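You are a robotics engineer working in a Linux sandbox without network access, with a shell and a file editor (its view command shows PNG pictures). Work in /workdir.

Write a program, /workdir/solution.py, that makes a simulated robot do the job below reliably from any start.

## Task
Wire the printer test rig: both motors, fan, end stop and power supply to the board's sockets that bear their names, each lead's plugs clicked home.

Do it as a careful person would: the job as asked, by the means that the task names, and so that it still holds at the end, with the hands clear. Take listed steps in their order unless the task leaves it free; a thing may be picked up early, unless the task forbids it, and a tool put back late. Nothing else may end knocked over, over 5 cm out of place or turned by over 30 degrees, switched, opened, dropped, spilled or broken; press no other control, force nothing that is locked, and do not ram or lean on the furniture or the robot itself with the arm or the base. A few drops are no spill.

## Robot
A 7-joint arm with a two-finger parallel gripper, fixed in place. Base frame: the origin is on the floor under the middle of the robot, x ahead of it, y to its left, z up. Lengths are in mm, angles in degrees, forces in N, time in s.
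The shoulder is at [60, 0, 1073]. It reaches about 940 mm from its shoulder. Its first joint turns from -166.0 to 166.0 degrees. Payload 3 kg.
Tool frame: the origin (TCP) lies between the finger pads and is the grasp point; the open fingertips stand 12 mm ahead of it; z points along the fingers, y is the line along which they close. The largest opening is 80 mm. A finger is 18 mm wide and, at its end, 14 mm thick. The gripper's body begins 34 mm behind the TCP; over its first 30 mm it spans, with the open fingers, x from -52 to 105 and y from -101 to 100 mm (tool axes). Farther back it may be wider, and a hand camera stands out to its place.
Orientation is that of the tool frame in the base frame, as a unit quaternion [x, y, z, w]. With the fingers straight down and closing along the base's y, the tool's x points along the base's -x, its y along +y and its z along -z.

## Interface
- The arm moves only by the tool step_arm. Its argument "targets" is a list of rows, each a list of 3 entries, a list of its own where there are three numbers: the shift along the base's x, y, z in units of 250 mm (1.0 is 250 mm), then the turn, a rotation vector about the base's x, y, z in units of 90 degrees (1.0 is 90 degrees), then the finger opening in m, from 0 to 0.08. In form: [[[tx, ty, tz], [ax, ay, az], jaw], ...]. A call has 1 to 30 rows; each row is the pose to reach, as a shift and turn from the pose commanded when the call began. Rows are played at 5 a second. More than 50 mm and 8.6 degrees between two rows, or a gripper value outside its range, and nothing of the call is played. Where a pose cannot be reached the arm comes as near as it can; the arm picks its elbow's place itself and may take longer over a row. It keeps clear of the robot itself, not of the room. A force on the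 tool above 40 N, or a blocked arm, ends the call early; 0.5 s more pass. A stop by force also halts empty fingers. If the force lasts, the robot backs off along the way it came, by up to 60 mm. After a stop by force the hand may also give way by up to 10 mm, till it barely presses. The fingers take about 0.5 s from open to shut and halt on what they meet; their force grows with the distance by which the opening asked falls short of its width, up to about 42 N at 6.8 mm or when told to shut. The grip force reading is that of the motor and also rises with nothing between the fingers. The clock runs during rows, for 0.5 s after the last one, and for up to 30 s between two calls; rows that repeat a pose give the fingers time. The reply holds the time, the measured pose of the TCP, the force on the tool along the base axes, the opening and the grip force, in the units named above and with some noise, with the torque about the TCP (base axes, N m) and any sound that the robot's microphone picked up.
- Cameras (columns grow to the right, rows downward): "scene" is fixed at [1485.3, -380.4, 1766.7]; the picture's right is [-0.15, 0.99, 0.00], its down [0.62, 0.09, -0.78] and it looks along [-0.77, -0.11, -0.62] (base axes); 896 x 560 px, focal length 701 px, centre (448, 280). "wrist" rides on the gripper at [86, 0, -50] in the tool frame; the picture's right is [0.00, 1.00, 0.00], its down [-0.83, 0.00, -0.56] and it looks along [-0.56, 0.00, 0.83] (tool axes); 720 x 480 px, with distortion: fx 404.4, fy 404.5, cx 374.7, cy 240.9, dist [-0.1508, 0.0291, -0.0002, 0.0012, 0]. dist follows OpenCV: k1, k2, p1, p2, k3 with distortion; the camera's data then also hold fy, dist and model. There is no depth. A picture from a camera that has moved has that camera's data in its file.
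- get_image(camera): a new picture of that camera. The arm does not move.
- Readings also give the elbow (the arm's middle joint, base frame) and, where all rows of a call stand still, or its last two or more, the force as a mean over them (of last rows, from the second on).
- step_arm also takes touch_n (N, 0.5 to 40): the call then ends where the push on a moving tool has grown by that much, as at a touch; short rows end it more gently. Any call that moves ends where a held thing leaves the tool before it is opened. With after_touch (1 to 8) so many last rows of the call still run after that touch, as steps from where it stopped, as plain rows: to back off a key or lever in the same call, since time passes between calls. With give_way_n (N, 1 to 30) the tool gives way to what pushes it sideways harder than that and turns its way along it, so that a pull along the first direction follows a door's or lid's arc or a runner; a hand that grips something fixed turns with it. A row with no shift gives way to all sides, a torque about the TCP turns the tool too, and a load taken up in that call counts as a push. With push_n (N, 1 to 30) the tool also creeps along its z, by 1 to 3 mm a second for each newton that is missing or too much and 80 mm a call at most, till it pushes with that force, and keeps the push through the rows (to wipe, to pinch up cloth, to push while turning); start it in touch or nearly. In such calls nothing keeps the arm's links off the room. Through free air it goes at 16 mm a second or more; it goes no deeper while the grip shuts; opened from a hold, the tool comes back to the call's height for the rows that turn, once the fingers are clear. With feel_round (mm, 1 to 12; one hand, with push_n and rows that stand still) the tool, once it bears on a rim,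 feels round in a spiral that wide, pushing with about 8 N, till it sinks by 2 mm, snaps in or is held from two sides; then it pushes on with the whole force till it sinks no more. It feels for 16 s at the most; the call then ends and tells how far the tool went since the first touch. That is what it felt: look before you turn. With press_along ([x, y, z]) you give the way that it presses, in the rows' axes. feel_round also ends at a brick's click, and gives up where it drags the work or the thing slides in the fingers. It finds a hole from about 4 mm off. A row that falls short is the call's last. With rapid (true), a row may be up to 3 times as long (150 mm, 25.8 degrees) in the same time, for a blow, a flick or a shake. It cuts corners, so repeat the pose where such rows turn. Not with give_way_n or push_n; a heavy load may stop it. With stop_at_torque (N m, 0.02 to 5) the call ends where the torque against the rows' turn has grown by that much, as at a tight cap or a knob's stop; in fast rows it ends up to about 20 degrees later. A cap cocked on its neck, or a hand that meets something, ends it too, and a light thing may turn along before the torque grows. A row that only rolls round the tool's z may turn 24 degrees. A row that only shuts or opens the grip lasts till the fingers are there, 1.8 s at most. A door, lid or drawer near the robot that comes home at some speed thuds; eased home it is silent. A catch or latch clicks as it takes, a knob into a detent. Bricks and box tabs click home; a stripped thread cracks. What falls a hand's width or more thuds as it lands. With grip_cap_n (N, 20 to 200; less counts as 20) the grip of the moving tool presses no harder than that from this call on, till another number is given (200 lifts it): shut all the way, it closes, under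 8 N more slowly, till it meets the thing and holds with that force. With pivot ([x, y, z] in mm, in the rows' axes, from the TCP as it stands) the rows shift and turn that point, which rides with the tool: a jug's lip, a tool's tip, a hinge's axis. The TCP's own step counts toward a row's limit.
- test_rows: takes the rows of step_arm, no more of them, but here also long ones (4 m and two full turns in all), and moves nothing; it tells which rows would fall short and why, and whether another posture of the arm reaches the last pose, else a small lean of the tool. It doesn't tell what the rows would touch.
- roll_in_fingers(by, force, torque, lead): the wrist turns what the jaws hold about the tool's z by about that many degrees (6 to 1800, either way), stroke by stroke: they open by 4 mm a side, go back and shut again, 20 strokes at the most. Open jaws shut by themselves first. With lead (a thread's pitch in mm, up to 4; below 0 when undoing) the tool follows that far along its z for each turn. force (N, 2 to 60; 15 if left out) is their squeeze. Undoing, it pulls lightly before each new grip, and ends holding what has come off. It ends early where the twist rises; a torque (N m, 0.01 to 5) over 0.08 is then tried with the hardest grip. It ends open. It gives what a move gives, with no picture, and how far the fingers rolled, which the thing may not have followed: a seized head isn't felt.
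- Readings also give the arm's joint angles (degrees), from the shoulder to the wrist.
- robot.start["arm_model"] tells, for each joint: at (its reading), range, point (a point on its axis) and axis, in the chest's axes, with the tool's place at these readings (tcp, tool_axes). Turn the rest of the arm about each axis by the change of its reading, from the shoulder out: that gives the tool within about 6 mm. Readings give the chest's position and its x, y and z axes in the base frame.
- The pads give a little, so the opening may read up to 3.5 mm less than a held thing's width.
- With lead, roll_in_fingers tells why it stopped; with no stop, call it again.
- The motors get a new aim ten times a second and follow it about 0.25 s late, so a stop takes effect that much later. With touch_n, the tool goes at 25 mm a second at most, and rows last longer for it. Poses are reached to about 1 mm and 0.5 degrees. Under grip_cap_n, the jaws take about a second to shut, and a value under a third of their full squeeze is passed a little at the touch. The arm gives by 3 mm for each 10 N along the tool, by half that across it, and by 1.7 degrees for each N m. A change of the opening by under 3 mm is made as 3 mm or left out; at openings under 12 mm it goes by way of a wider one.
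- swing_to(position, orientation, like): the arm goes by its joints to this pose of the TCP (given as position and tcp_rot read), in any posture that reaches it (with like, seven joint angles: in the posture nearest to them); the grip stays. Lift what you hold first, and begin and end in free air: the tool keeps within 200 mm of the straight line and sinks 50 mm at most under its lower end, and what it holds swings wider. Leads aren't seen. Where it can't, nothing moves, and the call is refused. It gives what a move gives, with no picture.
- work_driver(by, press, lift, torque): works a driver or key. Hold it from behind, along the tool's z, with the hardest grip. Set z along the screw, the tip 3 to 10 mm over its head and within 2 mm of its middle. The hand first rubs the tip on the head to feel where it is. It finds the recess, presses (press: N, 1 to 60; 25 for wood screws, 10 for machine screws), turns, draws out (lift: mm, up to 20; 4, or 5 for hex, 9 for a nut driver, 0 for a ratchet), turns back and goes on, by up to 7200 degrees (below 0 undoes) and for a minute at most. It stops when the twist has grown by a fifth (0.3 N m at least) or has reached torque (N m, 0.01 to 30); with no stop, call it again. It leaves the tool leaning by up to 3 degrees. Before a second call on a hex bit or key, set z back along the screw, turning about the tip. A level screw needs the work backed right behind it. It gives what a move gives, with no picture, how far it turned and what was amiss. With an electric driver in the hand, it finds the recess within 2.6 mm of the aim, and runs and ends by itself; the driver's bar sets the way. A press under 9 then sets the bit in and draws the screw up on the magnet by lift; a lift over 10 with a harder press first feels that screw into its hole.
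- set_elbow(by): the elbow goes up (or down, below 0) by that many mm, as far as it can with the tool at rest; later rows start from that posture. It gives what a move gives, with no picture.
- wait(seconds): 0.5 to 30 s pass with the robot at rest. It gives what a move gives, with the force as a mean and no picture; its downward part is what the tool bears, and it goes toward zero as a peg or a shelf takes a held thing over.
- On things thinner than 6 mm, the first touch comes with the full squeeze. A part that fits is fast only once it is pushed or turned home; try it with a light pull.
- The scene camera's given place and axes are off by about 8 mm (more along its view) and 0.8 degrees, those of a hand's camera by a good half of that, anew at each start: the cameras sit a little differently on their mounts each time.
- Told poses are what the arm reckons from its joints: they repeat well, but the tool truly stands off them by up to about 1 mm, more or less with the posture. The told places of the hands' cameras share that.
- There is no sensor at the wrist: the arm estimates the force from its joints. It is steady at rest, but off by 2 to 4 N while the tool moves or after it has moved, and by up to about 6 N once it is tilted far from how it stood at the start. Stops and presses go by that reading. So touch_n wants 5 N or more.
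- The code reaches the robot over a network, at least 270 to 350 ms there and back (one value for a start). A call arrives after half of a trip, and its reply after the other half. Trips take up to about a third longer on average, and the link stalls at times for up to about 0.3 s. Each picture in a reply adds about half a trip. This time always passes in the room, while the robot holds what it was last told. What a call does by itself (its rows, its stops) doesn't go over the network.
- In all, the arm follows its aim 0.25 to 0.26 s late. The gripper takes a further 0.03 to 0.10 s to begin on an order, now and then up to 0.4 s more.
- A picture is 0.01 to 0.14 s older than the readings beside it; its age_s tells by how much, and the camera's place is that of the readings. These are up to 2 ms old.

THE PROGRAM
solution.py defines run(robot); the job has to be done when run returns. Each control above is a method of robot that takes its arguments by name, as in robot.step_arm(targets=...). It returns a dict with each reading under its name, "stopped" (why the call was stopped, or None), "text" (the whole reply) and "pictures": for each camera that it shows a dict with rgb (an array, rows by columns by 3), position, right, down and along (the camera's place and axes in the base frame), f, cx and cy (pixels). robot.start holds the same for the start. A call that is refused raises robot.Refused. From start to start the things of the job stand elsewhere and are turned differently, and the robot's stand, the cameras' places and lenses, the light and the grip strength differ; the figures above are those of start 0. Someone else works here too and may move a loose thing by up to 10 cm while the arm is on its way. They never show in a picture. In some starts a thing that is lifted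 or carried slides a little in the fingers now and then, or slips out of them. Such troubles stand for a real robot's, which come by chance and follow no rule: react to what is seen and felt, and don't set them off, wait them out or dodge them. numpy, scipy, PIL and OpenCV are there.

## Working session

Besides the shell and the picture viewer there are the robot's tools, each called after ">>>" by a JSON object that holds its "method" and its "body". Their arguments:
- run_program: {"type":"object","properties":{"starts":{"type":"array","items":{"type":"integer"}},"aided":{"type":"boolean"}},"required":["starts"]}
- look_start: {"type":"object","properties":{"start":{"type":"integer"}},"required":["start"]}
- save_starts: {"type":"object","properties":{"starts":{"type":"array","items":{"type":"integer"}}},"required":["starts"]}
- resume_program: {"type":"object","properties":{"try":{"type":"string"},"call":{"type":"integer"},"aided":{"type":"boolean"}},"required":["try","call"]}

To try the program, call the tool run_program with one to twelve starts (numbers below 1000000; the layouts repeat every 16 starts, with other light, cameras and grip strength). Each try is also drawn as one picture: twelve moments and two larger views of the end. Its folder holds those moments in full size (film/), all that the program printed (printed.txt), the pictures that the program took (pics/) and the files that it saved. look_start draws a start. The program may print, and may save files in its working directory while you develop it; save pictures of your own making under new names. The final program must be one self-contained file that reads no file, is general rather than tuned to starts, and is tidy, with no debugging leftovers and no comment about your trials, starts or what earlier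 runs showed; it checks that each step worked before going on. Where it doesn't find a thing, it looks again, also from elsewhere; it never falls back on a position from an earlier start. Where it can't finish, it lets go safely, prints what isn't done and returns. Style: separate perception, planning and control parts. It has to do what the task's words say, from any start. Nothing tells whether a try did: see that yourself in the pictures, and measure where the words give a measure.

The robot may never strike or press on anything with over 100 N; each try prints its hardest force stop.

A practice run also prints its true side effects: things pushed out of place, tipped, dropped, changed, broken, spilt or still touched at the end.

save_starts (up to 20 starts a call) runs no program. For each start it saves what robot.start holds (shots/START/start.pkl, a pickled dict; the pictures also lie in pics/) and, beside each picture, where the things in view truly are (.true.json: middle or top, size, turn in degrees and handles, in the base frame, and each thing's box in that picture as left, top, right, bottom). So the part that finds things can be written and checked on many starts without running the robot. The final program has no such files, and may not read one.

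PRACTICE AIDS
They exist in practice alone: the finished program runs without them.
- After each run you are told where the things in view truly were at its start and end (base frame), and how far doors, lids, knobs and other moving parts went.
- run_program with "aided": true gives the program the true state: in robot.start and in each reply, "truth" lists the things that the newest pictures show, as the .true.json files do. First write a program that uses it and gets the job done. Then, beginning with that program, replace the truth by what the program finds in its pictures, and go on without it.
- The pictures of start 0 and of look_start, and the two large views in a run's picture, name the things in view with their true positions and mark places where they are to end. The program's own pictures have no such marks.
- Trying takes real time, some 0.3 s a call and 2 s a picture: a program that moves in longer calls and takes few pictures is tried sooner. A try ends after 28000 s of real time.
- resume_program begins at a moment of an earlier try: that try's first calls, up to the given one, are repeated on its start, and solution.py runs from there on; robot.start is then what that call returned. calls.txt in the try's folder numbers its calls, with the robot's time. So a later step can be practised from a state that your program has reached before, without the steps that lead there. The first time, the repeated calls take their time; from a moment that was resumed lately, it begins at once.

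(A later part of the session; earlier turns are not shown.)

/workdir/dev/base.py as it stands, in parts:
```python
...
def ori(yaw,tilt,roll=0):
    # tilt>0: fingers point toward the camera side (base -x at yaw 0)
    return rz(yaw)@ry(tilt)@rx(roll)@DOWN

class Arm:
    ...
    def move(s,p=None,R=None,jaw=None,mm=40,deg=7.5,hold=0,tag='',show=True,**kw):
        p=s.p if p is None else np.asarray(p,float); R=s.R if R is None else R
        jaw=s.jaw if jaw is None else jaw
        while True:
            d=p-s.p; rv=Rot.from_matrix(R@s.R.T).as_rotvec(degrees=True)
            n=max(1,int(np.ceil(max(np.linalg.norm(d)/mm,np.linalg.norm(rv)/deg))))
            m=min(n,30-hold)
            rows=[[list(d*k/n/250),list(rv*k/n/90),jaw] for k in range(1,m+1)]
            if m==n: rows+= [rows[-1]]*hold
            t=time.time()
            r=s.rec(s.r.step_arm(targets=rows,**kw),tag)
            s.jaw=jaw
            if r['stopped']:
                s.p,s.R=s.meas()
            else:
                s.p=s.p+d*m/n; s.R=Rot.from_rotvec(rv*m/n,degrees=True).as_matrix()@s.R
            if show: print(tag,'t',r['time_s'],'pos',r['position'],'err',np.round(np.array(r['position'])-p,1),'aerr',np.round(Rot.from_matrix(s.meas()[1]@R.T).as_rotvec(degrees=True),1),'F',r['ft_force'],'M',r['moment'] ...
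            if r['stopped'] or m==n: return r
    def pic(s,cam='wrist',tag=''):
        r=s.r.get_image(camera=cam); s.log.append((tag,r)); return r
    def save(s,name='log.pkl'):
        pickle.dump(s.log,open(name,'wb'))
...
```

View /workdir/v/a.png

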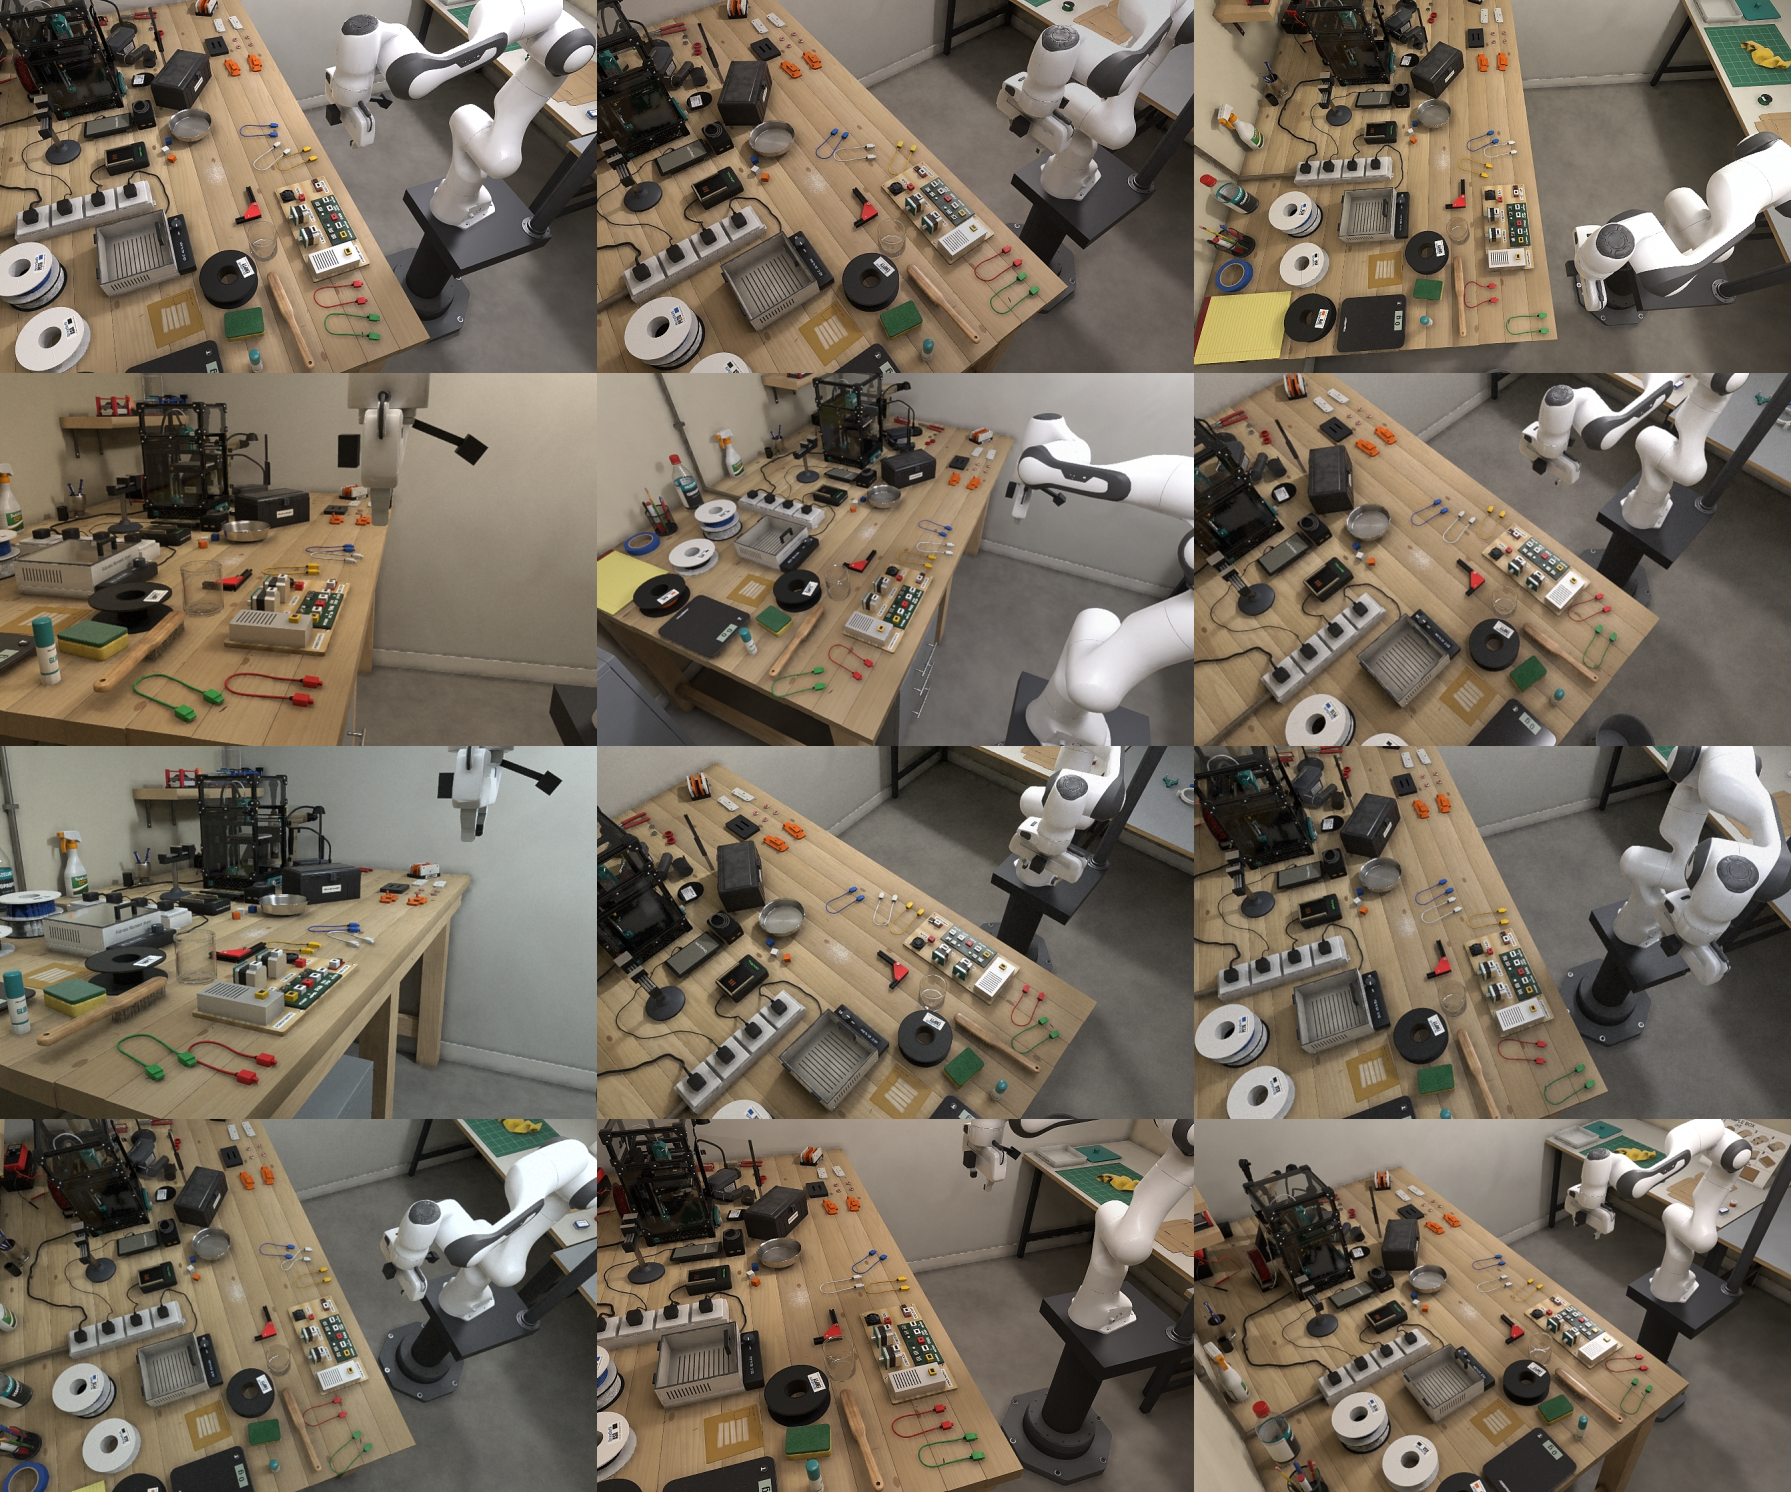

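View /workdir/v/b.png

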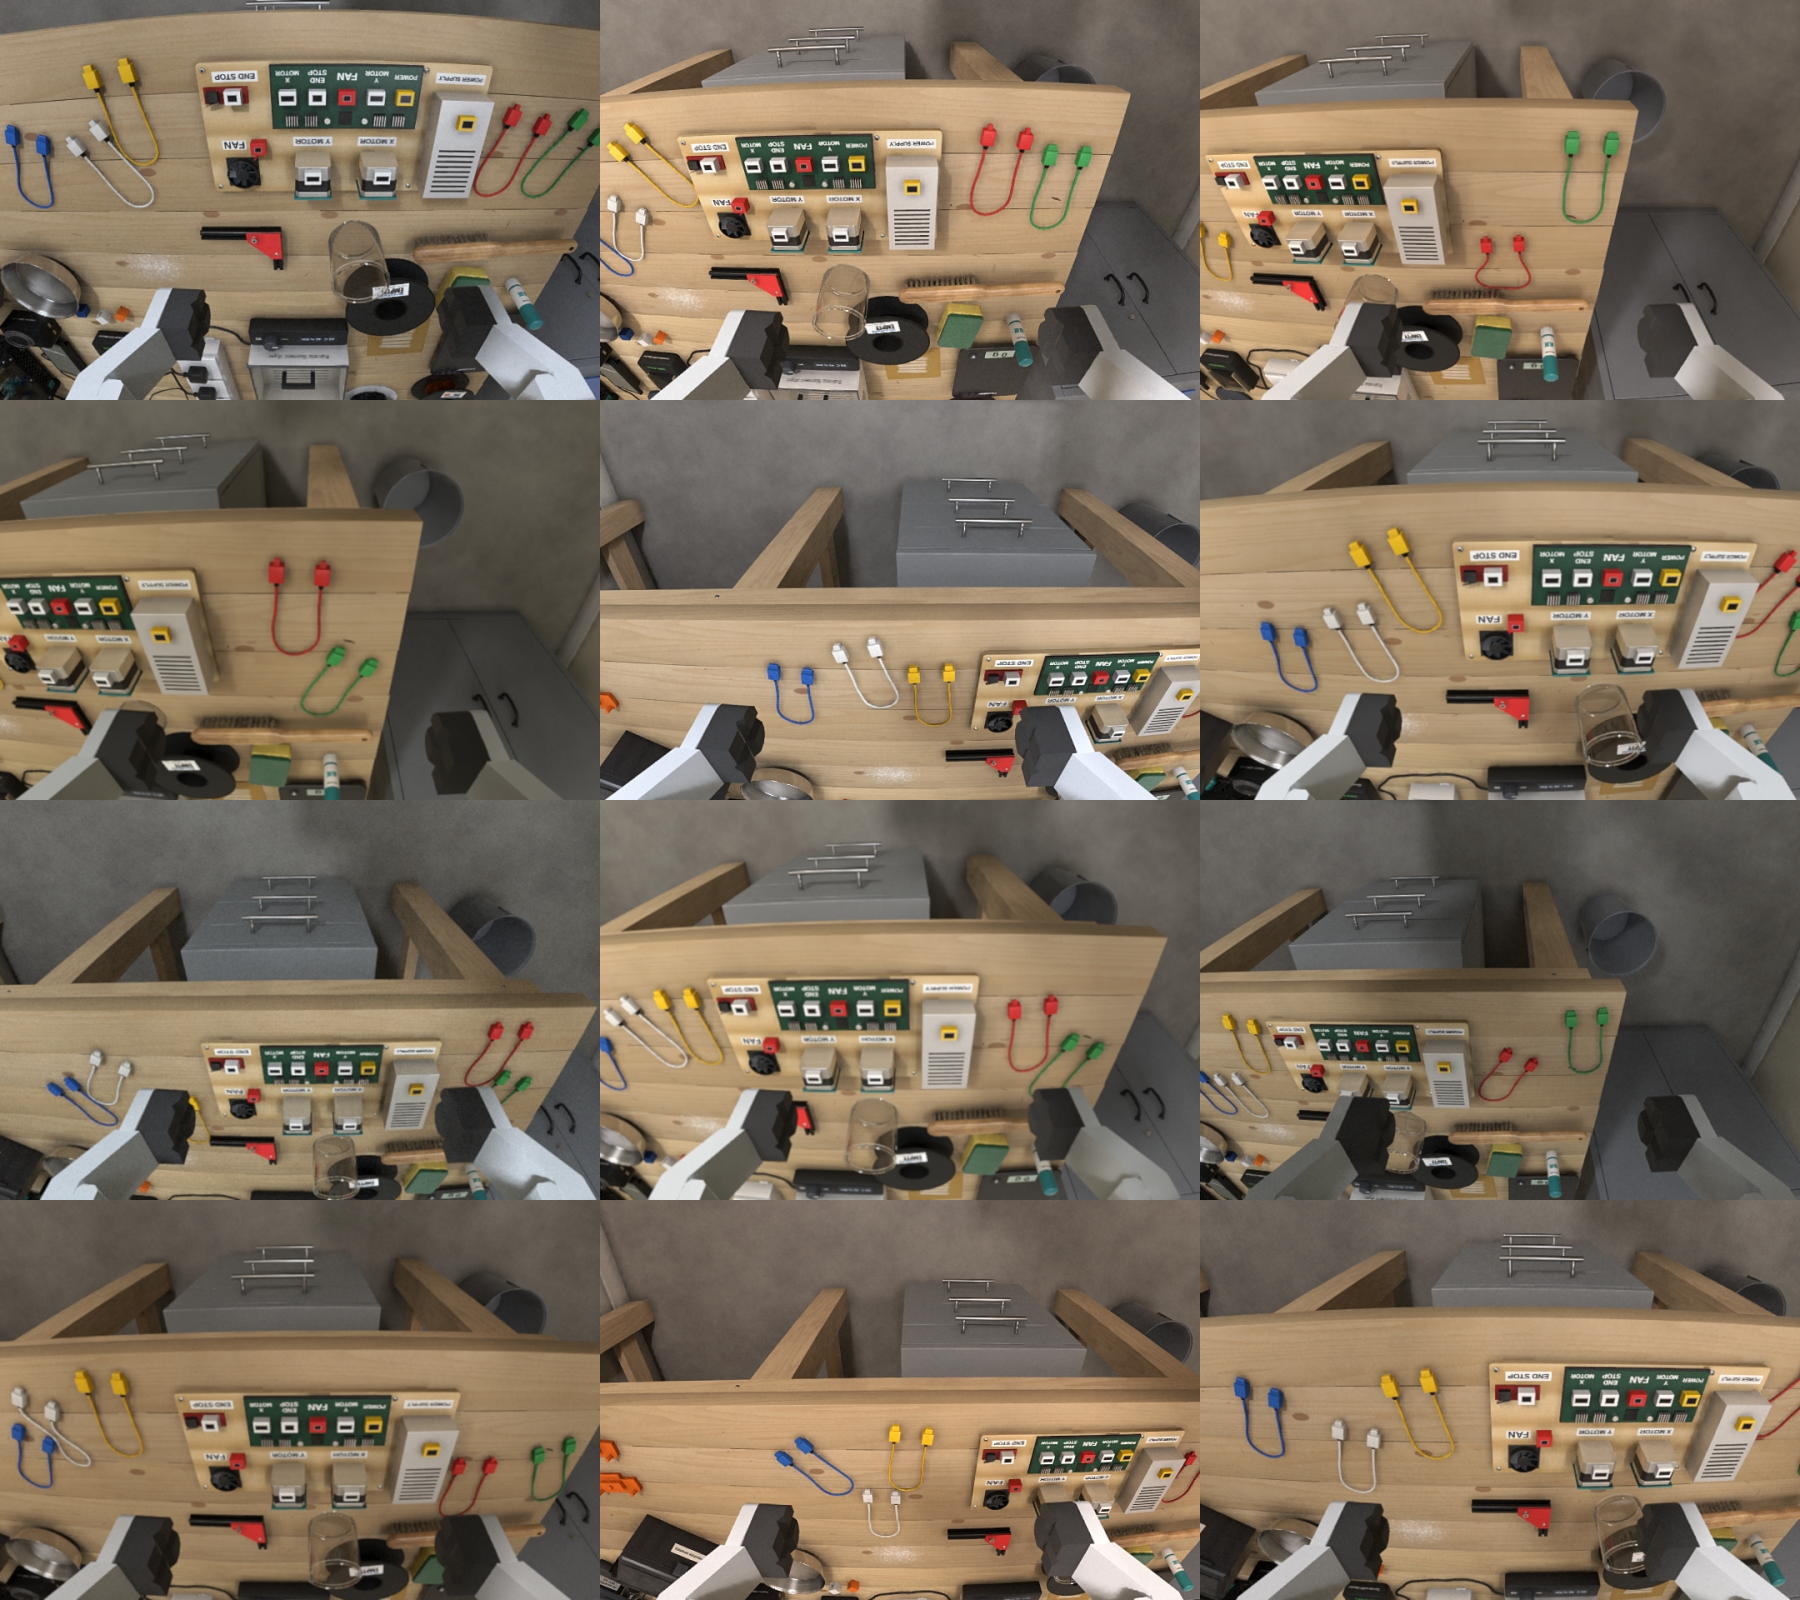

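```bash
cd /workdir; ls runs/003_start4/pics | tr '\n' ' '; du -sh runs/003_start4; df -h /workdir; cat > dev/sheet.py <<'EOF'
import sys,cv2,numpy as np,pickle
# sheet.py run out cols scale idx... [crop=x0,y0,x1,y1]
def pics(run):
    L=pickle.load(open(run+'/log.pkl','rb'))
    return [(t,c,p) for t,r in L for c,p in r.get('pictures',{}).items()]
def sheet(ims,cols,out):
    h=max(i.shape[0] for i in ims); w=max(i.shape[1] for i in ims)
    S=np.zeros((h*((len(ims)+cols-1)//cols),w*cols,3),np.uint8)
    for k,i in enumerate(ims): S[k//cols*h:k//cols*h+i.shape[0],k%cols*w:k%cols*w+i.shape[1]]=i
    cv2.imwrite(out,S)
if __name__=='__main__':
    run,out,cols,sc=sys.argv[1],sys.argv[2],int(sys.argv[3]),float(sys.argv[4])
    P=pics(run); ims=[]; crop=None
    args=sys.argv[5:] or [str(i) for i in range(len(P))]
    for f in args:
        if f.startswith('crop='): crop=[int(x) for x in f[5:].split(',')] if f[5:] else None; continue
        t,c,p=P[int(f)]; im=np.ascontiguousarray(p['rgb'][...,::-1])
        if crop: im=im[crop[1]:crop[3],crop[0]:crop[2]]
        im=cv2.resize(im,None,fx=sc,fy=sc,interpolation=cv2.INTER_AREA if sc<1 else cv2.INTER_CUBIC)
        cv2.putText(im,f+' '+t,(3,14),0,.5,(0,255,255),1); ims.append(im)
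    sheet(ims,cols,out)
EOF
R=runs/003_start4; python3 dev/sheet.py $R v/a1.png 2 1.2 1 2 9 12 && python3 dev/sheet.py $R v/b1.png 4 1.5 crop=220,130,520,350 15 16 17 18 21 22 23 24
```

```text
000_scene.json 000_scene.png 000_wrist.json 000_wrist.png 002_wrist.json 002_wrist.png 004_wrist.json 004_wrist.png 007_wrist.json 007_wrist.png 009_wrist.json 009_wrist.png 012_wrist.json 012_wrist.png 014_wrist.json 014_wrist.png 017_wrist.json 017_wrist.png 019_wrist.json 019_wrist.png 021_wrist.json 021_wrist.png 024_wrist.json 024_wrist.png 027_wrist.json 027_wrist.png 029_wrist.json 029_wrist.png 032_wrist.json 032_wrist.png 035_wrist.json 035_wrist.png 037_wrist.json 037_wrist.png 040_wrist.json 040_wrist.png 042_wrist.json 042_wrist.png 044_wrist.json 044_wrist.png 047_wrist.json 047_wrist.png 049_wrist.json 049_wrist.png 052_wrist.json 052_wrist.png 054_wrist.json 054_wrist.png 056_wrist.json 056_wrist.png 059_wrist.json 059_wrist.png 061_wrist.json 061_wrist.png 064_wrist.json 064_wrist.png 066_wrist.json 066_wrist.png 48M	runs/003_start4
Filesystem      Size  Used Avail Use% Mounted on
/dev/vda        252G  1.5G   80G   2% /
```

View /workdir/v/a1.png

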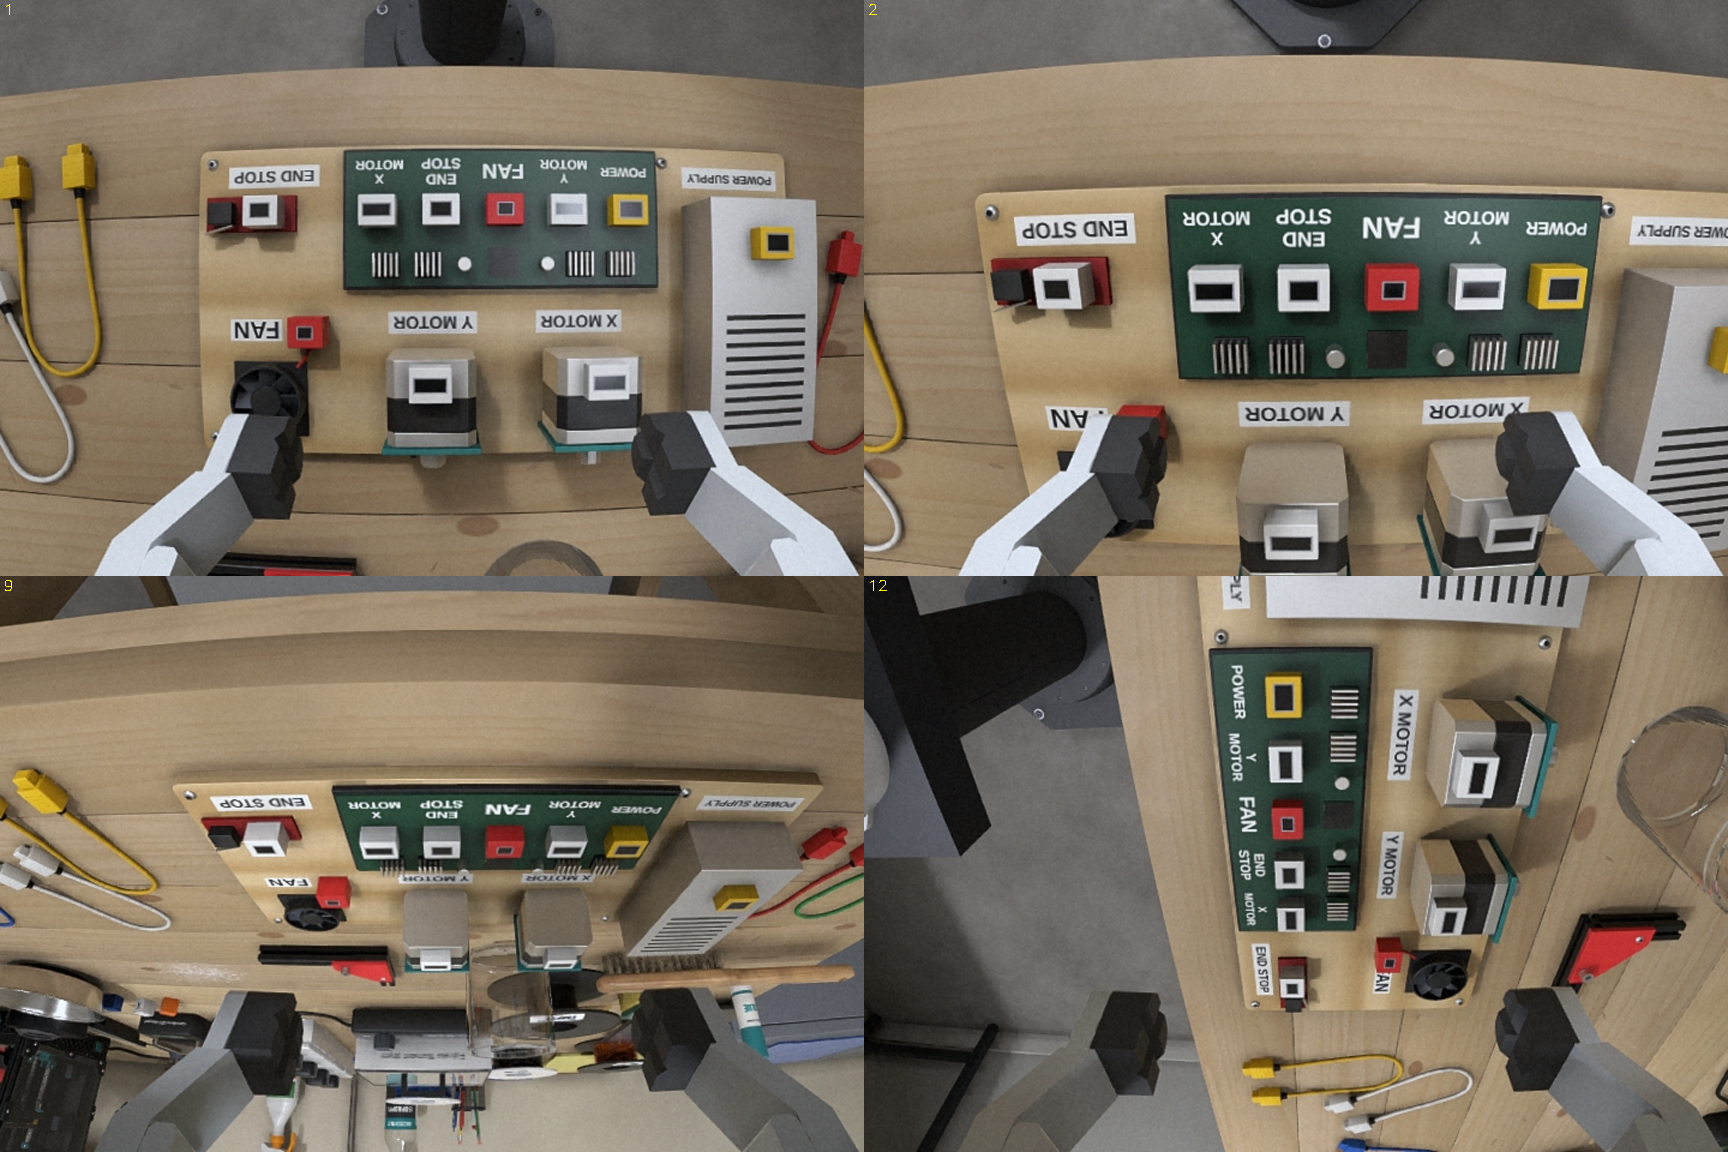

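View /workdir/v/b1.png

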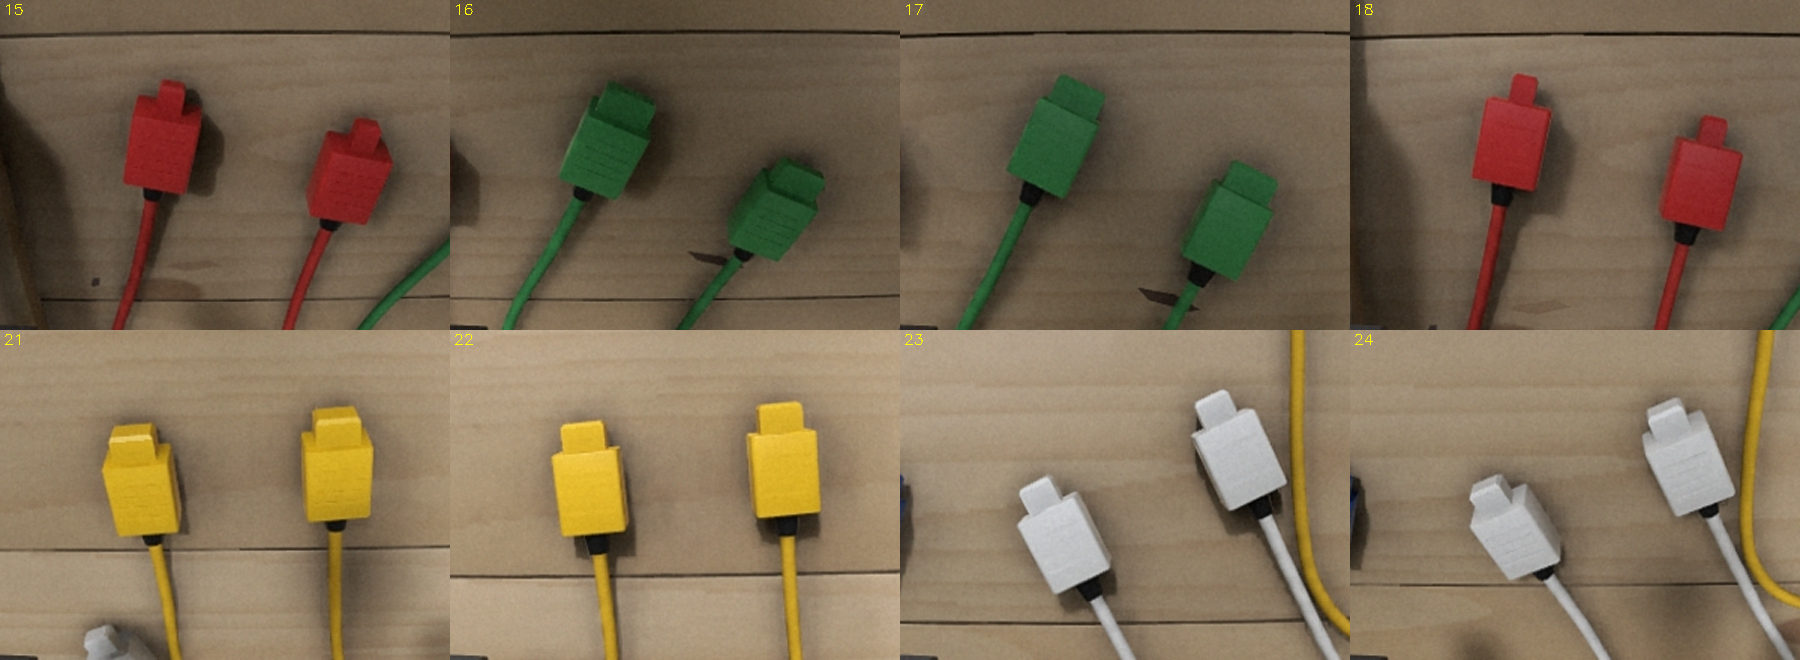

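```bash
cd /workdir; cat > dev/geo.py <<'EOF'
import numpy as np, cv2, pickle
from scipy.spatial.transform import Rotation as Rot
from scipy.optimize import least_squares
from sheet import pics, sheet
np.set_printoptions(precision=2,suppress=True,linewidth=160)
class Cam:
    def __init__(s,p,corr=np.zeros(6)):
        s.p=p; s.rgb=p['rgb']
        R=np.array([p['right'],p['down'],p['along']]).T
        u,_,vt=np.linalg.svd(R); R=u@vt
        s.R0=R; s.t0=np.array(p['position'],float)
        s.K=np.array([[p['f'],0,p['cx']],[0,p.get('fy',p['f']),p['cy']],[0,0,1]])
        s.D=np.array(p.get('dist',np.zeros(5)),float)
        s.set(corr)
    def set(s,c):
        s.R=s.R0@Rot.from_rotvec(c[3:6],degrees=True).as_matrix(); s.t=s.t0+s.R0@c[:3]
    def proj(s,X):
        X=np.asarray(X,float); Y=(X-s.t)@s.R
        x=Y[...,0]/Y[...,2]; y=Y[...,1]/Y[...,2]; r=x*x+y*y; k1,k2,p1,p2,k3=s.D
        r=np.minimum(r,2.5)
        g=1+k1*r+k2*r*r
        return np.stack([(x*g+2*p1*x*y+p2*(r+2*x*x))*s.K[0,0]+s.K[0,2],(y*g+p1*(r+2*y*y)+2*p2*x*y)*s.K[1,1]+s.K[1,2]],-1)
    def norm(s,uv):
        uv=np.asarray(uv,float).reshape(-1,1,2)
        return cv2.undistortPointsIter(uv,s.K,s.D,None,None,(3,30,1e-7)).reshape(-1,2)
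    def ray(s,uv):
        n=s.norm(uv); d=np.c_[n,np.ones(len(n))]@s.R.T
        return d/np.linalg.norm(d,axis=1,keepdims=True)
    def onz(s,uv,z):
        d=s.ray(uv); return s.t+d*((z-s.t[2])/d[:,2:])
    def ortho(s,x0,x1,y0,y1,z,res):
        X,Y=np.meshgrid(np.arange(x0,x1,res),np.arange(y0,y1,res),indexing='ij')
        uv=s.proj(np.stack([X,Y,np.full_like(X,z,dtype=float)],-1)).astype(np.float32)
        return cv2.remap(s.rgb,uv[...,0],uv[...,1],cv2.INTER_CUBIC)
def tri(cams,uvs):
    A=np.zeros((3,3)); b=np.zeros(3)
    for c,uv in zip(cams,uvs):
        d=c.ray(uv)[0]; M=np.eye(3)-np.outer(d,d); A+=M; b+=M@c.t
    return np.linalg.solve(A,b)
EOF
cat > dev/ba.py <<'EOF'
from geo import *
P=pics('runs/003_start4'); C=[Cam(p) for t,c,p in P[:14]]
# match features on orthophotos of the label plane, then adjust
sift=cv2.SIFT_create(contrastThreshold=0.03)
F=[]
for c in C:
    o=c.ortho(440,700,-200,140,890,0.4); g=cv2.cvtColor(o,cv2.COLOR_RGB2GRAY)
    k,d=sift.detectAndCompute(g,None)
    xy=np.array([q.pt for q in k]); X=np.c_[440+xy[:,1]*.4,-200+xy[:,0]*.4,np.full(len(xy),890)]
    F.append((c.proj(X),d,X))
bf=cv2.BFMatcher(); M=[]
for i in range(14):
    for j in range(i+1,14):
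        for m,n in bf.knnMatch(F[i][1],F[j][1],k=2):
            if m.distance<.65*n.distance and np.linalg.norm(F[i][2][m.queryIdx]-F[j][2][m.trainIdx])<15: M.append((i,j,*F[i][0][m.queryIdx],*F[j][0][m.trainIdx]))
M=np.array(M); print(len(M)); I=M[:,0].astype(int); J=M[:,1].astype(int)
na=np.c_[C[0].norm(M[:,2:4]),np.ones(len(M))]; nb=np.c_[C[0].norm(M[:,4:6]),np.ones(len(M))]
def res(x,ret=False):
    for c in C: c.set(x[:6])
    R=np.array([c.R for c in C]); T=np.array([c.t for c in C])
    if len(x)>6:
        e=x[6:].reshape(-1,6); T=T+e[:,:3]; R=Rot.from_rotvec(e[:,3:],degrees=True).as_matrix()@R
    a=np.einsum('nij,nj->ni',R[I],na); b=np.einsum('nij,nj->ni',R[J],nb)
    n=np.cross(a,b); n/=np.linalg.norm(n,axis=1,keepdims=True)
    r=np.sum(n*(T[I]-T[J]),1)
    if ret: return R,T
    if len(x)>6: r=np.r_[r,(x[6:].reshape(-1,6)/[.3,.3,.3,.05,.05,.05]).ravel()*.5]
    return r
s=least_squares(res,np.zeros(6),loss='cauchy',f_scale=.4); print(s.x,np.median(abs(res(np.zeros(6)))),np.median(abs(s.fun)))
s2=least_squares(res,np.r_[s.x,np.zeros(84)],loss='cauchy',f_scale=.3); print(s2.x[:6],np.median(abs(s2.fun[:len(M)]))); print(s2.x[6:].reshape(-1,6))
R,T=res(s2.x,True); pickle.dump((s2.x[:6],R,T),open('dev/ba4.pkl','wb'))
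EOF
PYTHONPATH=dev python3 dev/ba.py
```

```text
Traceback (most recent call last):
  File "/workdir/dev/ba.py", line 1, in <module>
    from geo import *
  File "/workdir/dev/geo.py", line 1, in <module>
    import numpy as np, cv2, pickle
ModuleNotFoundError: No module named 'cv2'
```

```bash
cd /workdir; echo $PYTHONPATH; python3 dev/ba.py
```

```text
16794
[ -4.66   2.52 -10.65  -0.06   0.26   0.36] 1.398359159440954 0.14342297776119328
[ -0.05 -21.45 282.99  -0.02  -1.83   0.27] 0.00017514516106811374
[[  0.05  -0.12 -47.12  -0.    -0.    -0.  ]
 [ -0.05  -0.01  12.67  -0.     0.    -0.  ]
 [ 12.66   0.21  83.67   0.    -0.     0.  ]
 [ 13.28 100.14  83.78   0.    -0.    -0.  ]
 [ 15.82 -89.81  74.37   0.    -0.     0.  ]
 [-45.55 100.59  53.87  -0.     0.    -0.  ]
 [-46.15   0.69  43.88   0.     0.    -0.  ]
 [ -6.85 -99.33  44.18   0.     0.    -0.  ]
 [-15.29  -0.08  -0.09  -0.     0.    -0.  ]
 [ -8.6    0.48  -0.73   0.     0.     0.  ]
 [  0.02  -0.48   0.19  -0.    -0.     0.  ]
 [  0.05   1.09   0.92  -0.    -0.     0.  ]
 [ -0.04  -4.23  -0.18   0.     0.    -0.  ]
 [ -0.02   5.32   0.09   0.     0.     0.  ]]
```

```bash
cd /workdir; python3 - <<'EOF'
s=open('dev/ba.py').read()
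s=s.replace("""    n=np.cross(a,b); n/=np.linalg.norm(n,axis=1,keepdims=True)
    r=np.sum(n*(T[I]-T[J]),1)""","""    B=T[I]-T[J]; N=np.linalg.norm
    r=404*np.sum(np.cross(a,b)*B,1)/np.sqrt(N(np.cross(a,B),axis=1)**2+N(np.cross(b,B),axis=1)**2)""").replace("/[.3,.3,.3,.05,.05,.05]).ravel()*.5","/[.3,.3,.3,.05,.05,.05]).ravel()*.15")
open('dev/ba.py','w').write(s)
EOF
python3 dev/ba.py
```

```text
16794
[ -4.67   2.54 -10.65  -0.05   0.26   0.36] 1.684484707137568 0.17161572919001716
[ -4.56   2.35 -11.1   -0.1    0.22   0.39] 0.09158537225270039
[[-0.01  0.08  0.1  -0.    0.02 -0.01]
 [-0.06 -0.02  0.05  0.02  0.02 -0.02]
 [-0.09 -0.02 -0.02  0.   -0.01  0.  ]
 [ 0.16 -0.13 -0.11 -0.04  0.02  0.  ]
 [ 0.11  0.03  0.06 -0.    0.02 -0.  ]
 [-0.05  0.1   0.08 -0.04  0.05  0.01]
 [ 0.11 -0.06  0.04  0.02 -0.   -0.01]
 [-0.08 -0.01  0.06 -0.01 -0.02  0.01]
 [-0.34  0.09 -0.2   0.01 -0.08 -0.02]
 [-0.13  0.3  -0.14 -0.02 -0.06 -0.03]
 [ 0.01 -0.03 -0.13  0.01 -0.01 -0.01]
 [ 0.11 -0.24  0.06 -0.01 -0.    0.01]
 [-0.   -0.21  0.06  0.03 -0.    0.04]
 [ 0.21  0.12  0.07  0.01  0.1   0.03]]
```

```bash
cd /workdir; cat > dev/m1.py <<'EOF'
from geo import *
P=pics('runs/003_start4'); C=[Cam(p) for t,c,p in P[:14]]
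x,R,T=pickle.load(open('dev/ba4.pkl','rb'))
for c,r,t in zip(C,R,T): c.R=r;c.t=t
if __name__=='__main__':
    c=C[1]
    S={'bX':(377,209),'bE':(441,208),'bF':(505,208),'bY':(569,209),'bP':(629,210),'E':(259,210),'F':(305,333),'Y':(430,385),'X':(609,381),'P':(776,243),
     'lblFAN':(503,171),'lblE':(272,177),'lblY':(432,322),'psu':(765,370),'fan':(265,400),'hs':(428,264),'sw':(220,215),'motor':(430,412),'knot':(478,526),'chip':(503,262),'cap':(465,264)}
    for k,uv in S.items():
        uv=np.array(uv)/1.2; best=[]
        for z in np.arange(876,965,.25):
            X=c.onz(uv,z)[0]; w=8
            ps=[]
            for cc in C:
                q=cc.proj(X)
                if not(20<q[0]<700 and 20<q[1]<335): continue
                o=cc.ortho(X[0]-6,X[0]+5.99,X[1]-9,X[1]+8.99,z,.5).astype(float).mean(2); o-=o.mean(); o/=np.linalg.norm(o); ps.append(o.ravel())
            ps=np.array(ps); G=ps@ps.T
            best.append((np.median(G[np.triu_indices(len(ps),1)]),z,X,len(ps)))
        b=max(best,key=lambda b:b[0]); print(k,b)
EOF
python3 dev/m1.py
```

```text
bX (np.float64(0.9835230987870724), np.float64(905.0), array([513.94, -69.31, 905.  ]), 14)
bE (np.float64(0.989896470413771), np.float64(905.25), array([513.78, -36.64, 905.25]), 14)
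bF (np.float64(0.9431875015890103), np.float64(905.25), array([513.89,  -4.02, 905.25]), 14)
bY (np.float64(0.980759680904738), np.float64(905.25), array([514.28,  29.1 , 905.25]), 13)
bP (np.float64(0.9600289714922794), np.float64(905.25), array([514.49,  61.1 , 905.25]), 12)
E (np.float64(0.9913071532049984), np.float64(904.25), array([ 513.15, -131.71,  904.25]), 12)
F (np.float64(0.9186573253503495), np.float64(904.25), array([ 577.19, -107.3 ,  904.25]), 11)
Y (np.float64(0.9879123346867222), np.float64(940.25), array([596.74, -41.73, 940.25]), 10)
X (np.float64(0.9602179606749053), np.float64(940.0), array([596.34,  38.04, 940.  ]), 8)
P (np.float64(0.9798913886159084), np.float64(930.25), array([533.26, 128.12, 930.25]), 8)
lblFAN (np.float64(0.9790036370215613), np.float64(894.75), array([492.27,  -3.53, 894.75]), 14)
lblE (np.float64(0.9637236321923023), np.float64(889.0), array([ 492.4 , -130.44,  889.  ]), 14)
lblY (np.float64(0.9599586748878886), np.float64(889.0), array([572.87, -42.02, 889.  ]), 11)
psu (np.float64(0.9718385739536926), np.float64(921.0), array([597.57, 128.84, 921.  ]), 7)
fan (np.float64(0.6677514690436763), np.float64(897.5), array([ 614.16, -132.36,  897.5 ]), 9)
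hs (np.float64(0.9363011543803335), np.float64(901.75), array([542.08, -43.52, 901.75]), 14)
sw (np.float64(0.5352097412565631), np.float64(898.25), array([ 514.29, -156.2 ,  898.25]), 11)
motor (np.float64(0.928452846295354), np.float64(940.0), array([608.86, -41.86, 940.  ]), 7)
knot (np.float64(0.8552715388024963), np.float64(957.25), array([653.52, -21.9 , 957.25]), 2)
chip (np.float64(0.22004774081931044), np.float64(898.75), array([541.13,  -4.52, 898.75]), 14)
cap (np.float64(0.9381256877541566), np.float64(902.25), array([542.23, -24.51, 902.25]), 14)
```

```bash
cd /workdir; cat > dev/m2.py <<'EOF'
from m1 import *
S={'bX':(513.9,-69.3,905.2),'bE':(513.8,-36.6,905.2),'bF':(513.9,-4,905.2),'bY':(514.3,29,905.2),'bP':(514.5,61,905.2),'E':(513.15,-131.7,904.2),'F':(577.2,-107.3,904.2),'Y':(596.7,-41.7,940.2),'X':(596.3,38,940.2),'P':(533.3,128.1,930.2)}
ims=[]
for k,X in S.items():
    X=np.array(X); ps=[]
    for cc in C:
        q=cc.proj(X)
        if not(20<q[0]<700 and 20<q[1]<335): continue
        ps.append(cc.ortho(X[0]-15,X[0]+14.99,X[1]-17,X[1]+16.99,X[2],.1))
    m=np.median(ps,0).astype(np.uint8); g=m.max(2).astype(float)
    def edges(pr,c):
        d=np.gradient(pr); n=len(pr)
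        from scipy.signal import find_peaks
        pk,_=find_peaks(abs(d),height=abs(d).max()*.25,distance=10)
        return [(round(c+(i-n/2)*.1,1)) for i in pk]
    print(k,'x',np.array(edges(g[:,155:185].mean(1),X[0])),'y',np.array(edges(g[138:162].mean(0),X[1])))
    m=np.ascontiguousarray(m[...,::-1]); cv2.putText(m,k,(3,14),0,.5,(0,255,255),1); ims.append(m)
sheet(ims,5,'v/c1.png')
EOF
python3 dev/m2.py
```

```text
bX x [503.9 505.8 510.9 516.9 521.6] y [-85.8 -82.5 -81.  -79.6 -78.6 -76.8 -63.1 -60.5 -59.4]
bE x [499.6 501.2 503.9 505.9 510.6 517.5 521.9] y [-46.3 -42.1 -31.8 -27.4]
bF x [503.8 506.  511.  516.8 521.6] y [-14.8 -13.7  -7.4  -0.4   5.4]
bY x [499.6 505.8 510.8 517.  521.4] y [19.6 22.1 36.  38.3]
bP x [503.7 505.9 509.9 517.7 521.6] y [52.9 56.2 68.1 71.6 75.4]
E x [498.6 502.6 504.8 509.4 516.8 520.6 521.8] y [-141.2 -136.8 -126.9 -122.4]
F x [574.1 579.9 584.7 589.9] y [-111.2 -104.4  -97.6]
Y x [594.  599.7 604.7] y [-57.5 -51.2 -48.9 -35.8 -34.7 -32.4 -25.1]
X x [593.5 600.  604.5] y [28.6 31.  45.2 47.6]
P x [524.5 527.9 528.9 537.  538.1 540.4] y [119.4 123.4 134.9]
```

View /workdir/v/c1.png

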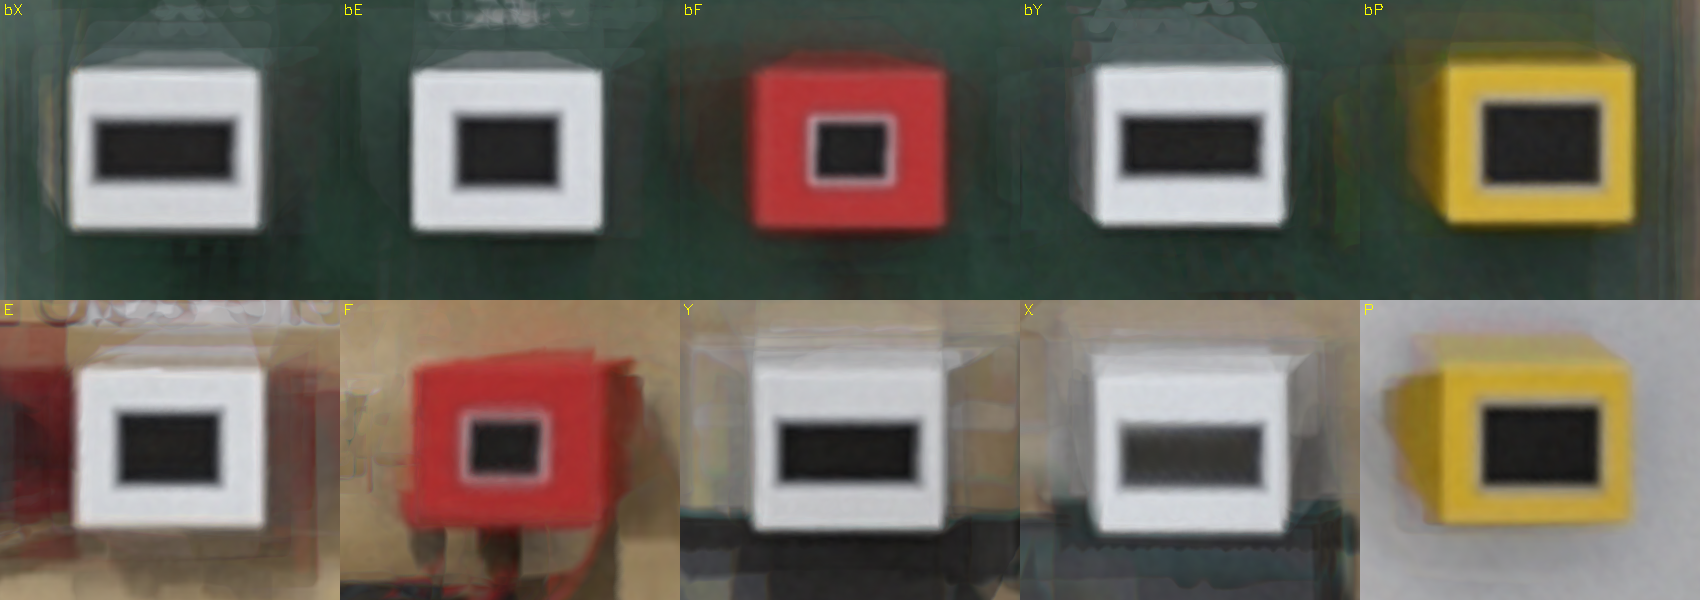

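```bash
cd /workdir; cat > dev/e1.py <<'EOF'
def run(robot):
    a=Arm(robot)
    a.move([470,450,1160],ori(0,0),jaw=0.016,hold=3); a.pic('scene'); a.pic()
    a.move([470,560,1160],ori(0,0),jaw=0.016,hold=3); a.pic('scene')
    a.move([470,560,1160],ori(90,0),jaw=0.016,hold=3); a.pic('scene')
    a.move([470,560,1160],ori(45,0),jaw=0.016,hold=3); a.pic('scene')
    a.move([470,560,1160],ori(0,0),jaw=0.03,hold=3);  a.pic()
    a.move([470,560,1160],ori(-90,0),jaw=0.03,hold=3); a.pic('scene')
    a.save()
EOF
cat dev/base.py dev/e1.py > solution.py
```

```text
(no output)
```

>>> {"method": "run_program", "body": {"starts": [7], "aided": true}}

```text
start 7: the program ran to its end; ended at 23 s after 13 calls; force stops 0; side effects: none; picture: runs/004_start7/film.png
truly, at the start (base frame, mm): green motor lead middle [778.0, 259.0, 883.0]; green plug middle [723.0, 311.0, 885.0], turned -116.0 degrees; green plug middle [702.0, 268.0, 885.0], turned -116.0 degrees; red fan lead middle [654.0, 221.0, 883.0]; red plug middle [583.0, 251.0, 885.0], turned -95.0 degrees; red plug middle [580.0, 203.0, 885.0], turned -95.0 degrees; yellow power lead middle [749.0, -300.0, 883.0]; yellow plug middle [673.0, -292.0, 885.0], turned -78.0 degrees; yellow plug middle [683.0, -339.0, 885.0], turned -78.0 degrees; white switch lead middle [660.0, -448.0, 883.0]; white plug middle [597.0, -405.0, 885.0], turned -108.0 degrees; white plug middle [584.0, -450.0, 885.0], turned -105.0 degrees; blue motor lead middle [686.0, -512.0, 883.0]; blue plug middle [612.0, -509.0, 885.0], turned -74.0 degrees; blue plug middle [619.0, -547.0, 885.0], turned -78.0 degrees; wire brush middle [840.0, 190.0, 900.0], turned -87.0 degrees
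truly, at the end (base frame, mm): green motor lead middle [778.0, 259.0, 883.0]; green plug middle [723.0, 311.0, 885.0], turned -116.0 degrees; green plug middle [702.0, 268.0, 885.0], turned -116.0 degrees; red fan lead middle [654.0, 221.0, 883.0]; red plug middle [583.0, 251.0, 885.0], turned -95.0 degrees; red plug middle [580.0, 203.0, 885.0], turned -95.0 degrees; yellow power lead middle [749.0, -300.0, 883.0]; yellow plug middle [673.0, -292.0, 885.0], turned -78.0 degrees; yellow plug middle [683.0, -339.0, 885.0], turned -78.0 degrees; white switch lead middle [660.0, -448.0, 883.0]; white plug middle [597.0, -405.0, 885.0], turned -108.0 degrees; white plug middle [584.0, -450.0, 885.0], turned -105.0 degrees; blue motor lead middle [686.0, -512.0, 883.0]; blue plug middle [612.0, -509.0, 885.0], turned -74.0 degrees; blue plug middle [619.0, -547.0, 885.0], turned -78.0 degrees
 t 2.5 pos [469.8, 449.8, 1159.4] err [-0.2 -0.2 -0.6] aerr [ 0.1 -0.1 -0.1] F [0.0, -1.6, 1.0] M [0.4, -0.04, 0.18] w 16.2 0.1 q [36.2, 8.5, 12.4, 94.8, -1.9, 76.8, 49.0] stop None [] {}
 t 5.8 pos [469.3, 559.3, 1160.1] err [-0.7 -0.7  0.1] aerr [ 0.1 -0.1 -0.1] F [0.4, -0.8, -1.6] M [0.29, 0.02, 0.0] w 16.2 0.0 q [43.5, 27.2, 14.6, 68.4, -6.7, 85.1, 57.2] stop None [] {}
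 t 10.2 pos [469.6, 559.7, 1160.1] err [-0.4 -0.3  0.1] aerr [0.  0.  0.1] F [-1.9, 0.2, 0.7] M [0.08, -0.13, -0.16] w 16.2 0.0 q [35.5, 28.9, 26.5, 67.8, -12.5, 86.0, -30.1] stop None [] {}
 t 13.5 pos [469.5, 559.6, 1160.3] err [-0.5 -0.4  0.3] aerr [0.1 0.  0.2] F [-0.2, -1.8, 0.4] M [0.38, 0.16, 0.09] w 16.2 0.0 q [39.5, 27.9, 20.4, 68.1, -9.3, 85.5, 13.3] stop None [] {}
 t 17.1 pos [469.8, 559.4, 1159.8] err [-0.2 -0.6 -0.2] aerr [0.2 0.  0.3] F [-1.1, -1.5, -0.6] M [0.34, -0.19, 0.11] w 30.0 0.0 q [43.6, 27.2, 14.3, 68.5, -6.4, 84.9, 56.7] stop None [] {}
 t 22.1 pos [469.3, 560.5, 1160.1] err [-0.7  0.5  0.1] aerr [ 0.  -0.2 -0. ] F [-1.3, -0.5, 0.6] M [0.29, -0.23, 0.01] w 30.0 0.1 q [96.8, 59.5, -91.7, 64.0, 62.6, 104.2, 118.8] stop None [] {}
```

```bash
cd /workdir; cat > dev/m3.py <<'EOF'
from geo import *
L=pickle.load(open('runs/004_start7/log.pkl','rb'))
ims=[]
for k,(t,r) in enumerate(L):
    if 'position' in r: p=np.array(r['position']); R=Rot.from_quat(r['tcp_rot']).as_matrix()
    if 'scene' in r.get('pictures',{}):
        c=Cam(r['pictures']['scene'])
        v=R.T@(c.t-p); print(k,v)
        if k in (1,6):
            ax=0 if abs(v[1])>abs(v[0]) else 1
            res=.4
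            U,V=np.meshgrid(np.arange(-130,130,res),np.arange(-170,30,res))
            X=np.zeros(U.shape+(3,)); X[...,ax]=U; X[...,2]=V
            uv=c.proj(X@R.T+p).astype(np.float32)
            im=cv2.remap(c.rgb[...,::-1],uv[...,0],uv[...,1],cv2.INTER_CUBIC)
            im=(255*(im/255.)**.7).astype(np.uint8)
            for g in range(-120,130,20):
                cv2.line(im,(int((g+130)/res),0),(int((g+130)/res),6),(0,255,0)); cv2.putText(im,str(g),(int((g+130)/res)-10,18),0,.35,(0,255,0))
                for h in range(-160,30,20): cv2.circle(im,(int((g+130)/res),int((h+170)/res)),1,(0,255,0))
            for g in range(-160,30,20): cv2.putText(im,str(g),(0,int((g+170)/res)+3),0,.35,(0,255,0))
            ims.append(im)
        if k in (8,): ims.append(np.ascontiguousarray(c.rgb[:480,250:896,::-1]))
    if k==2: w=np.ascontiguousarray(r['pictures']['wrist']['rgb'][:,35:685,::-1])
sheet(ims+[w],2,'v/c2.png')
EOF
python3 dev/m3.py
```

```text
1 [ 12.59 389.27 -96.15]
4 [ 11.87 279.77 -95.66]
6 [-279.22   11.41  -96.2 ]
8 [-189.93  205.36  -95.47]
12 [278.4  -11.23 -96.23]
```

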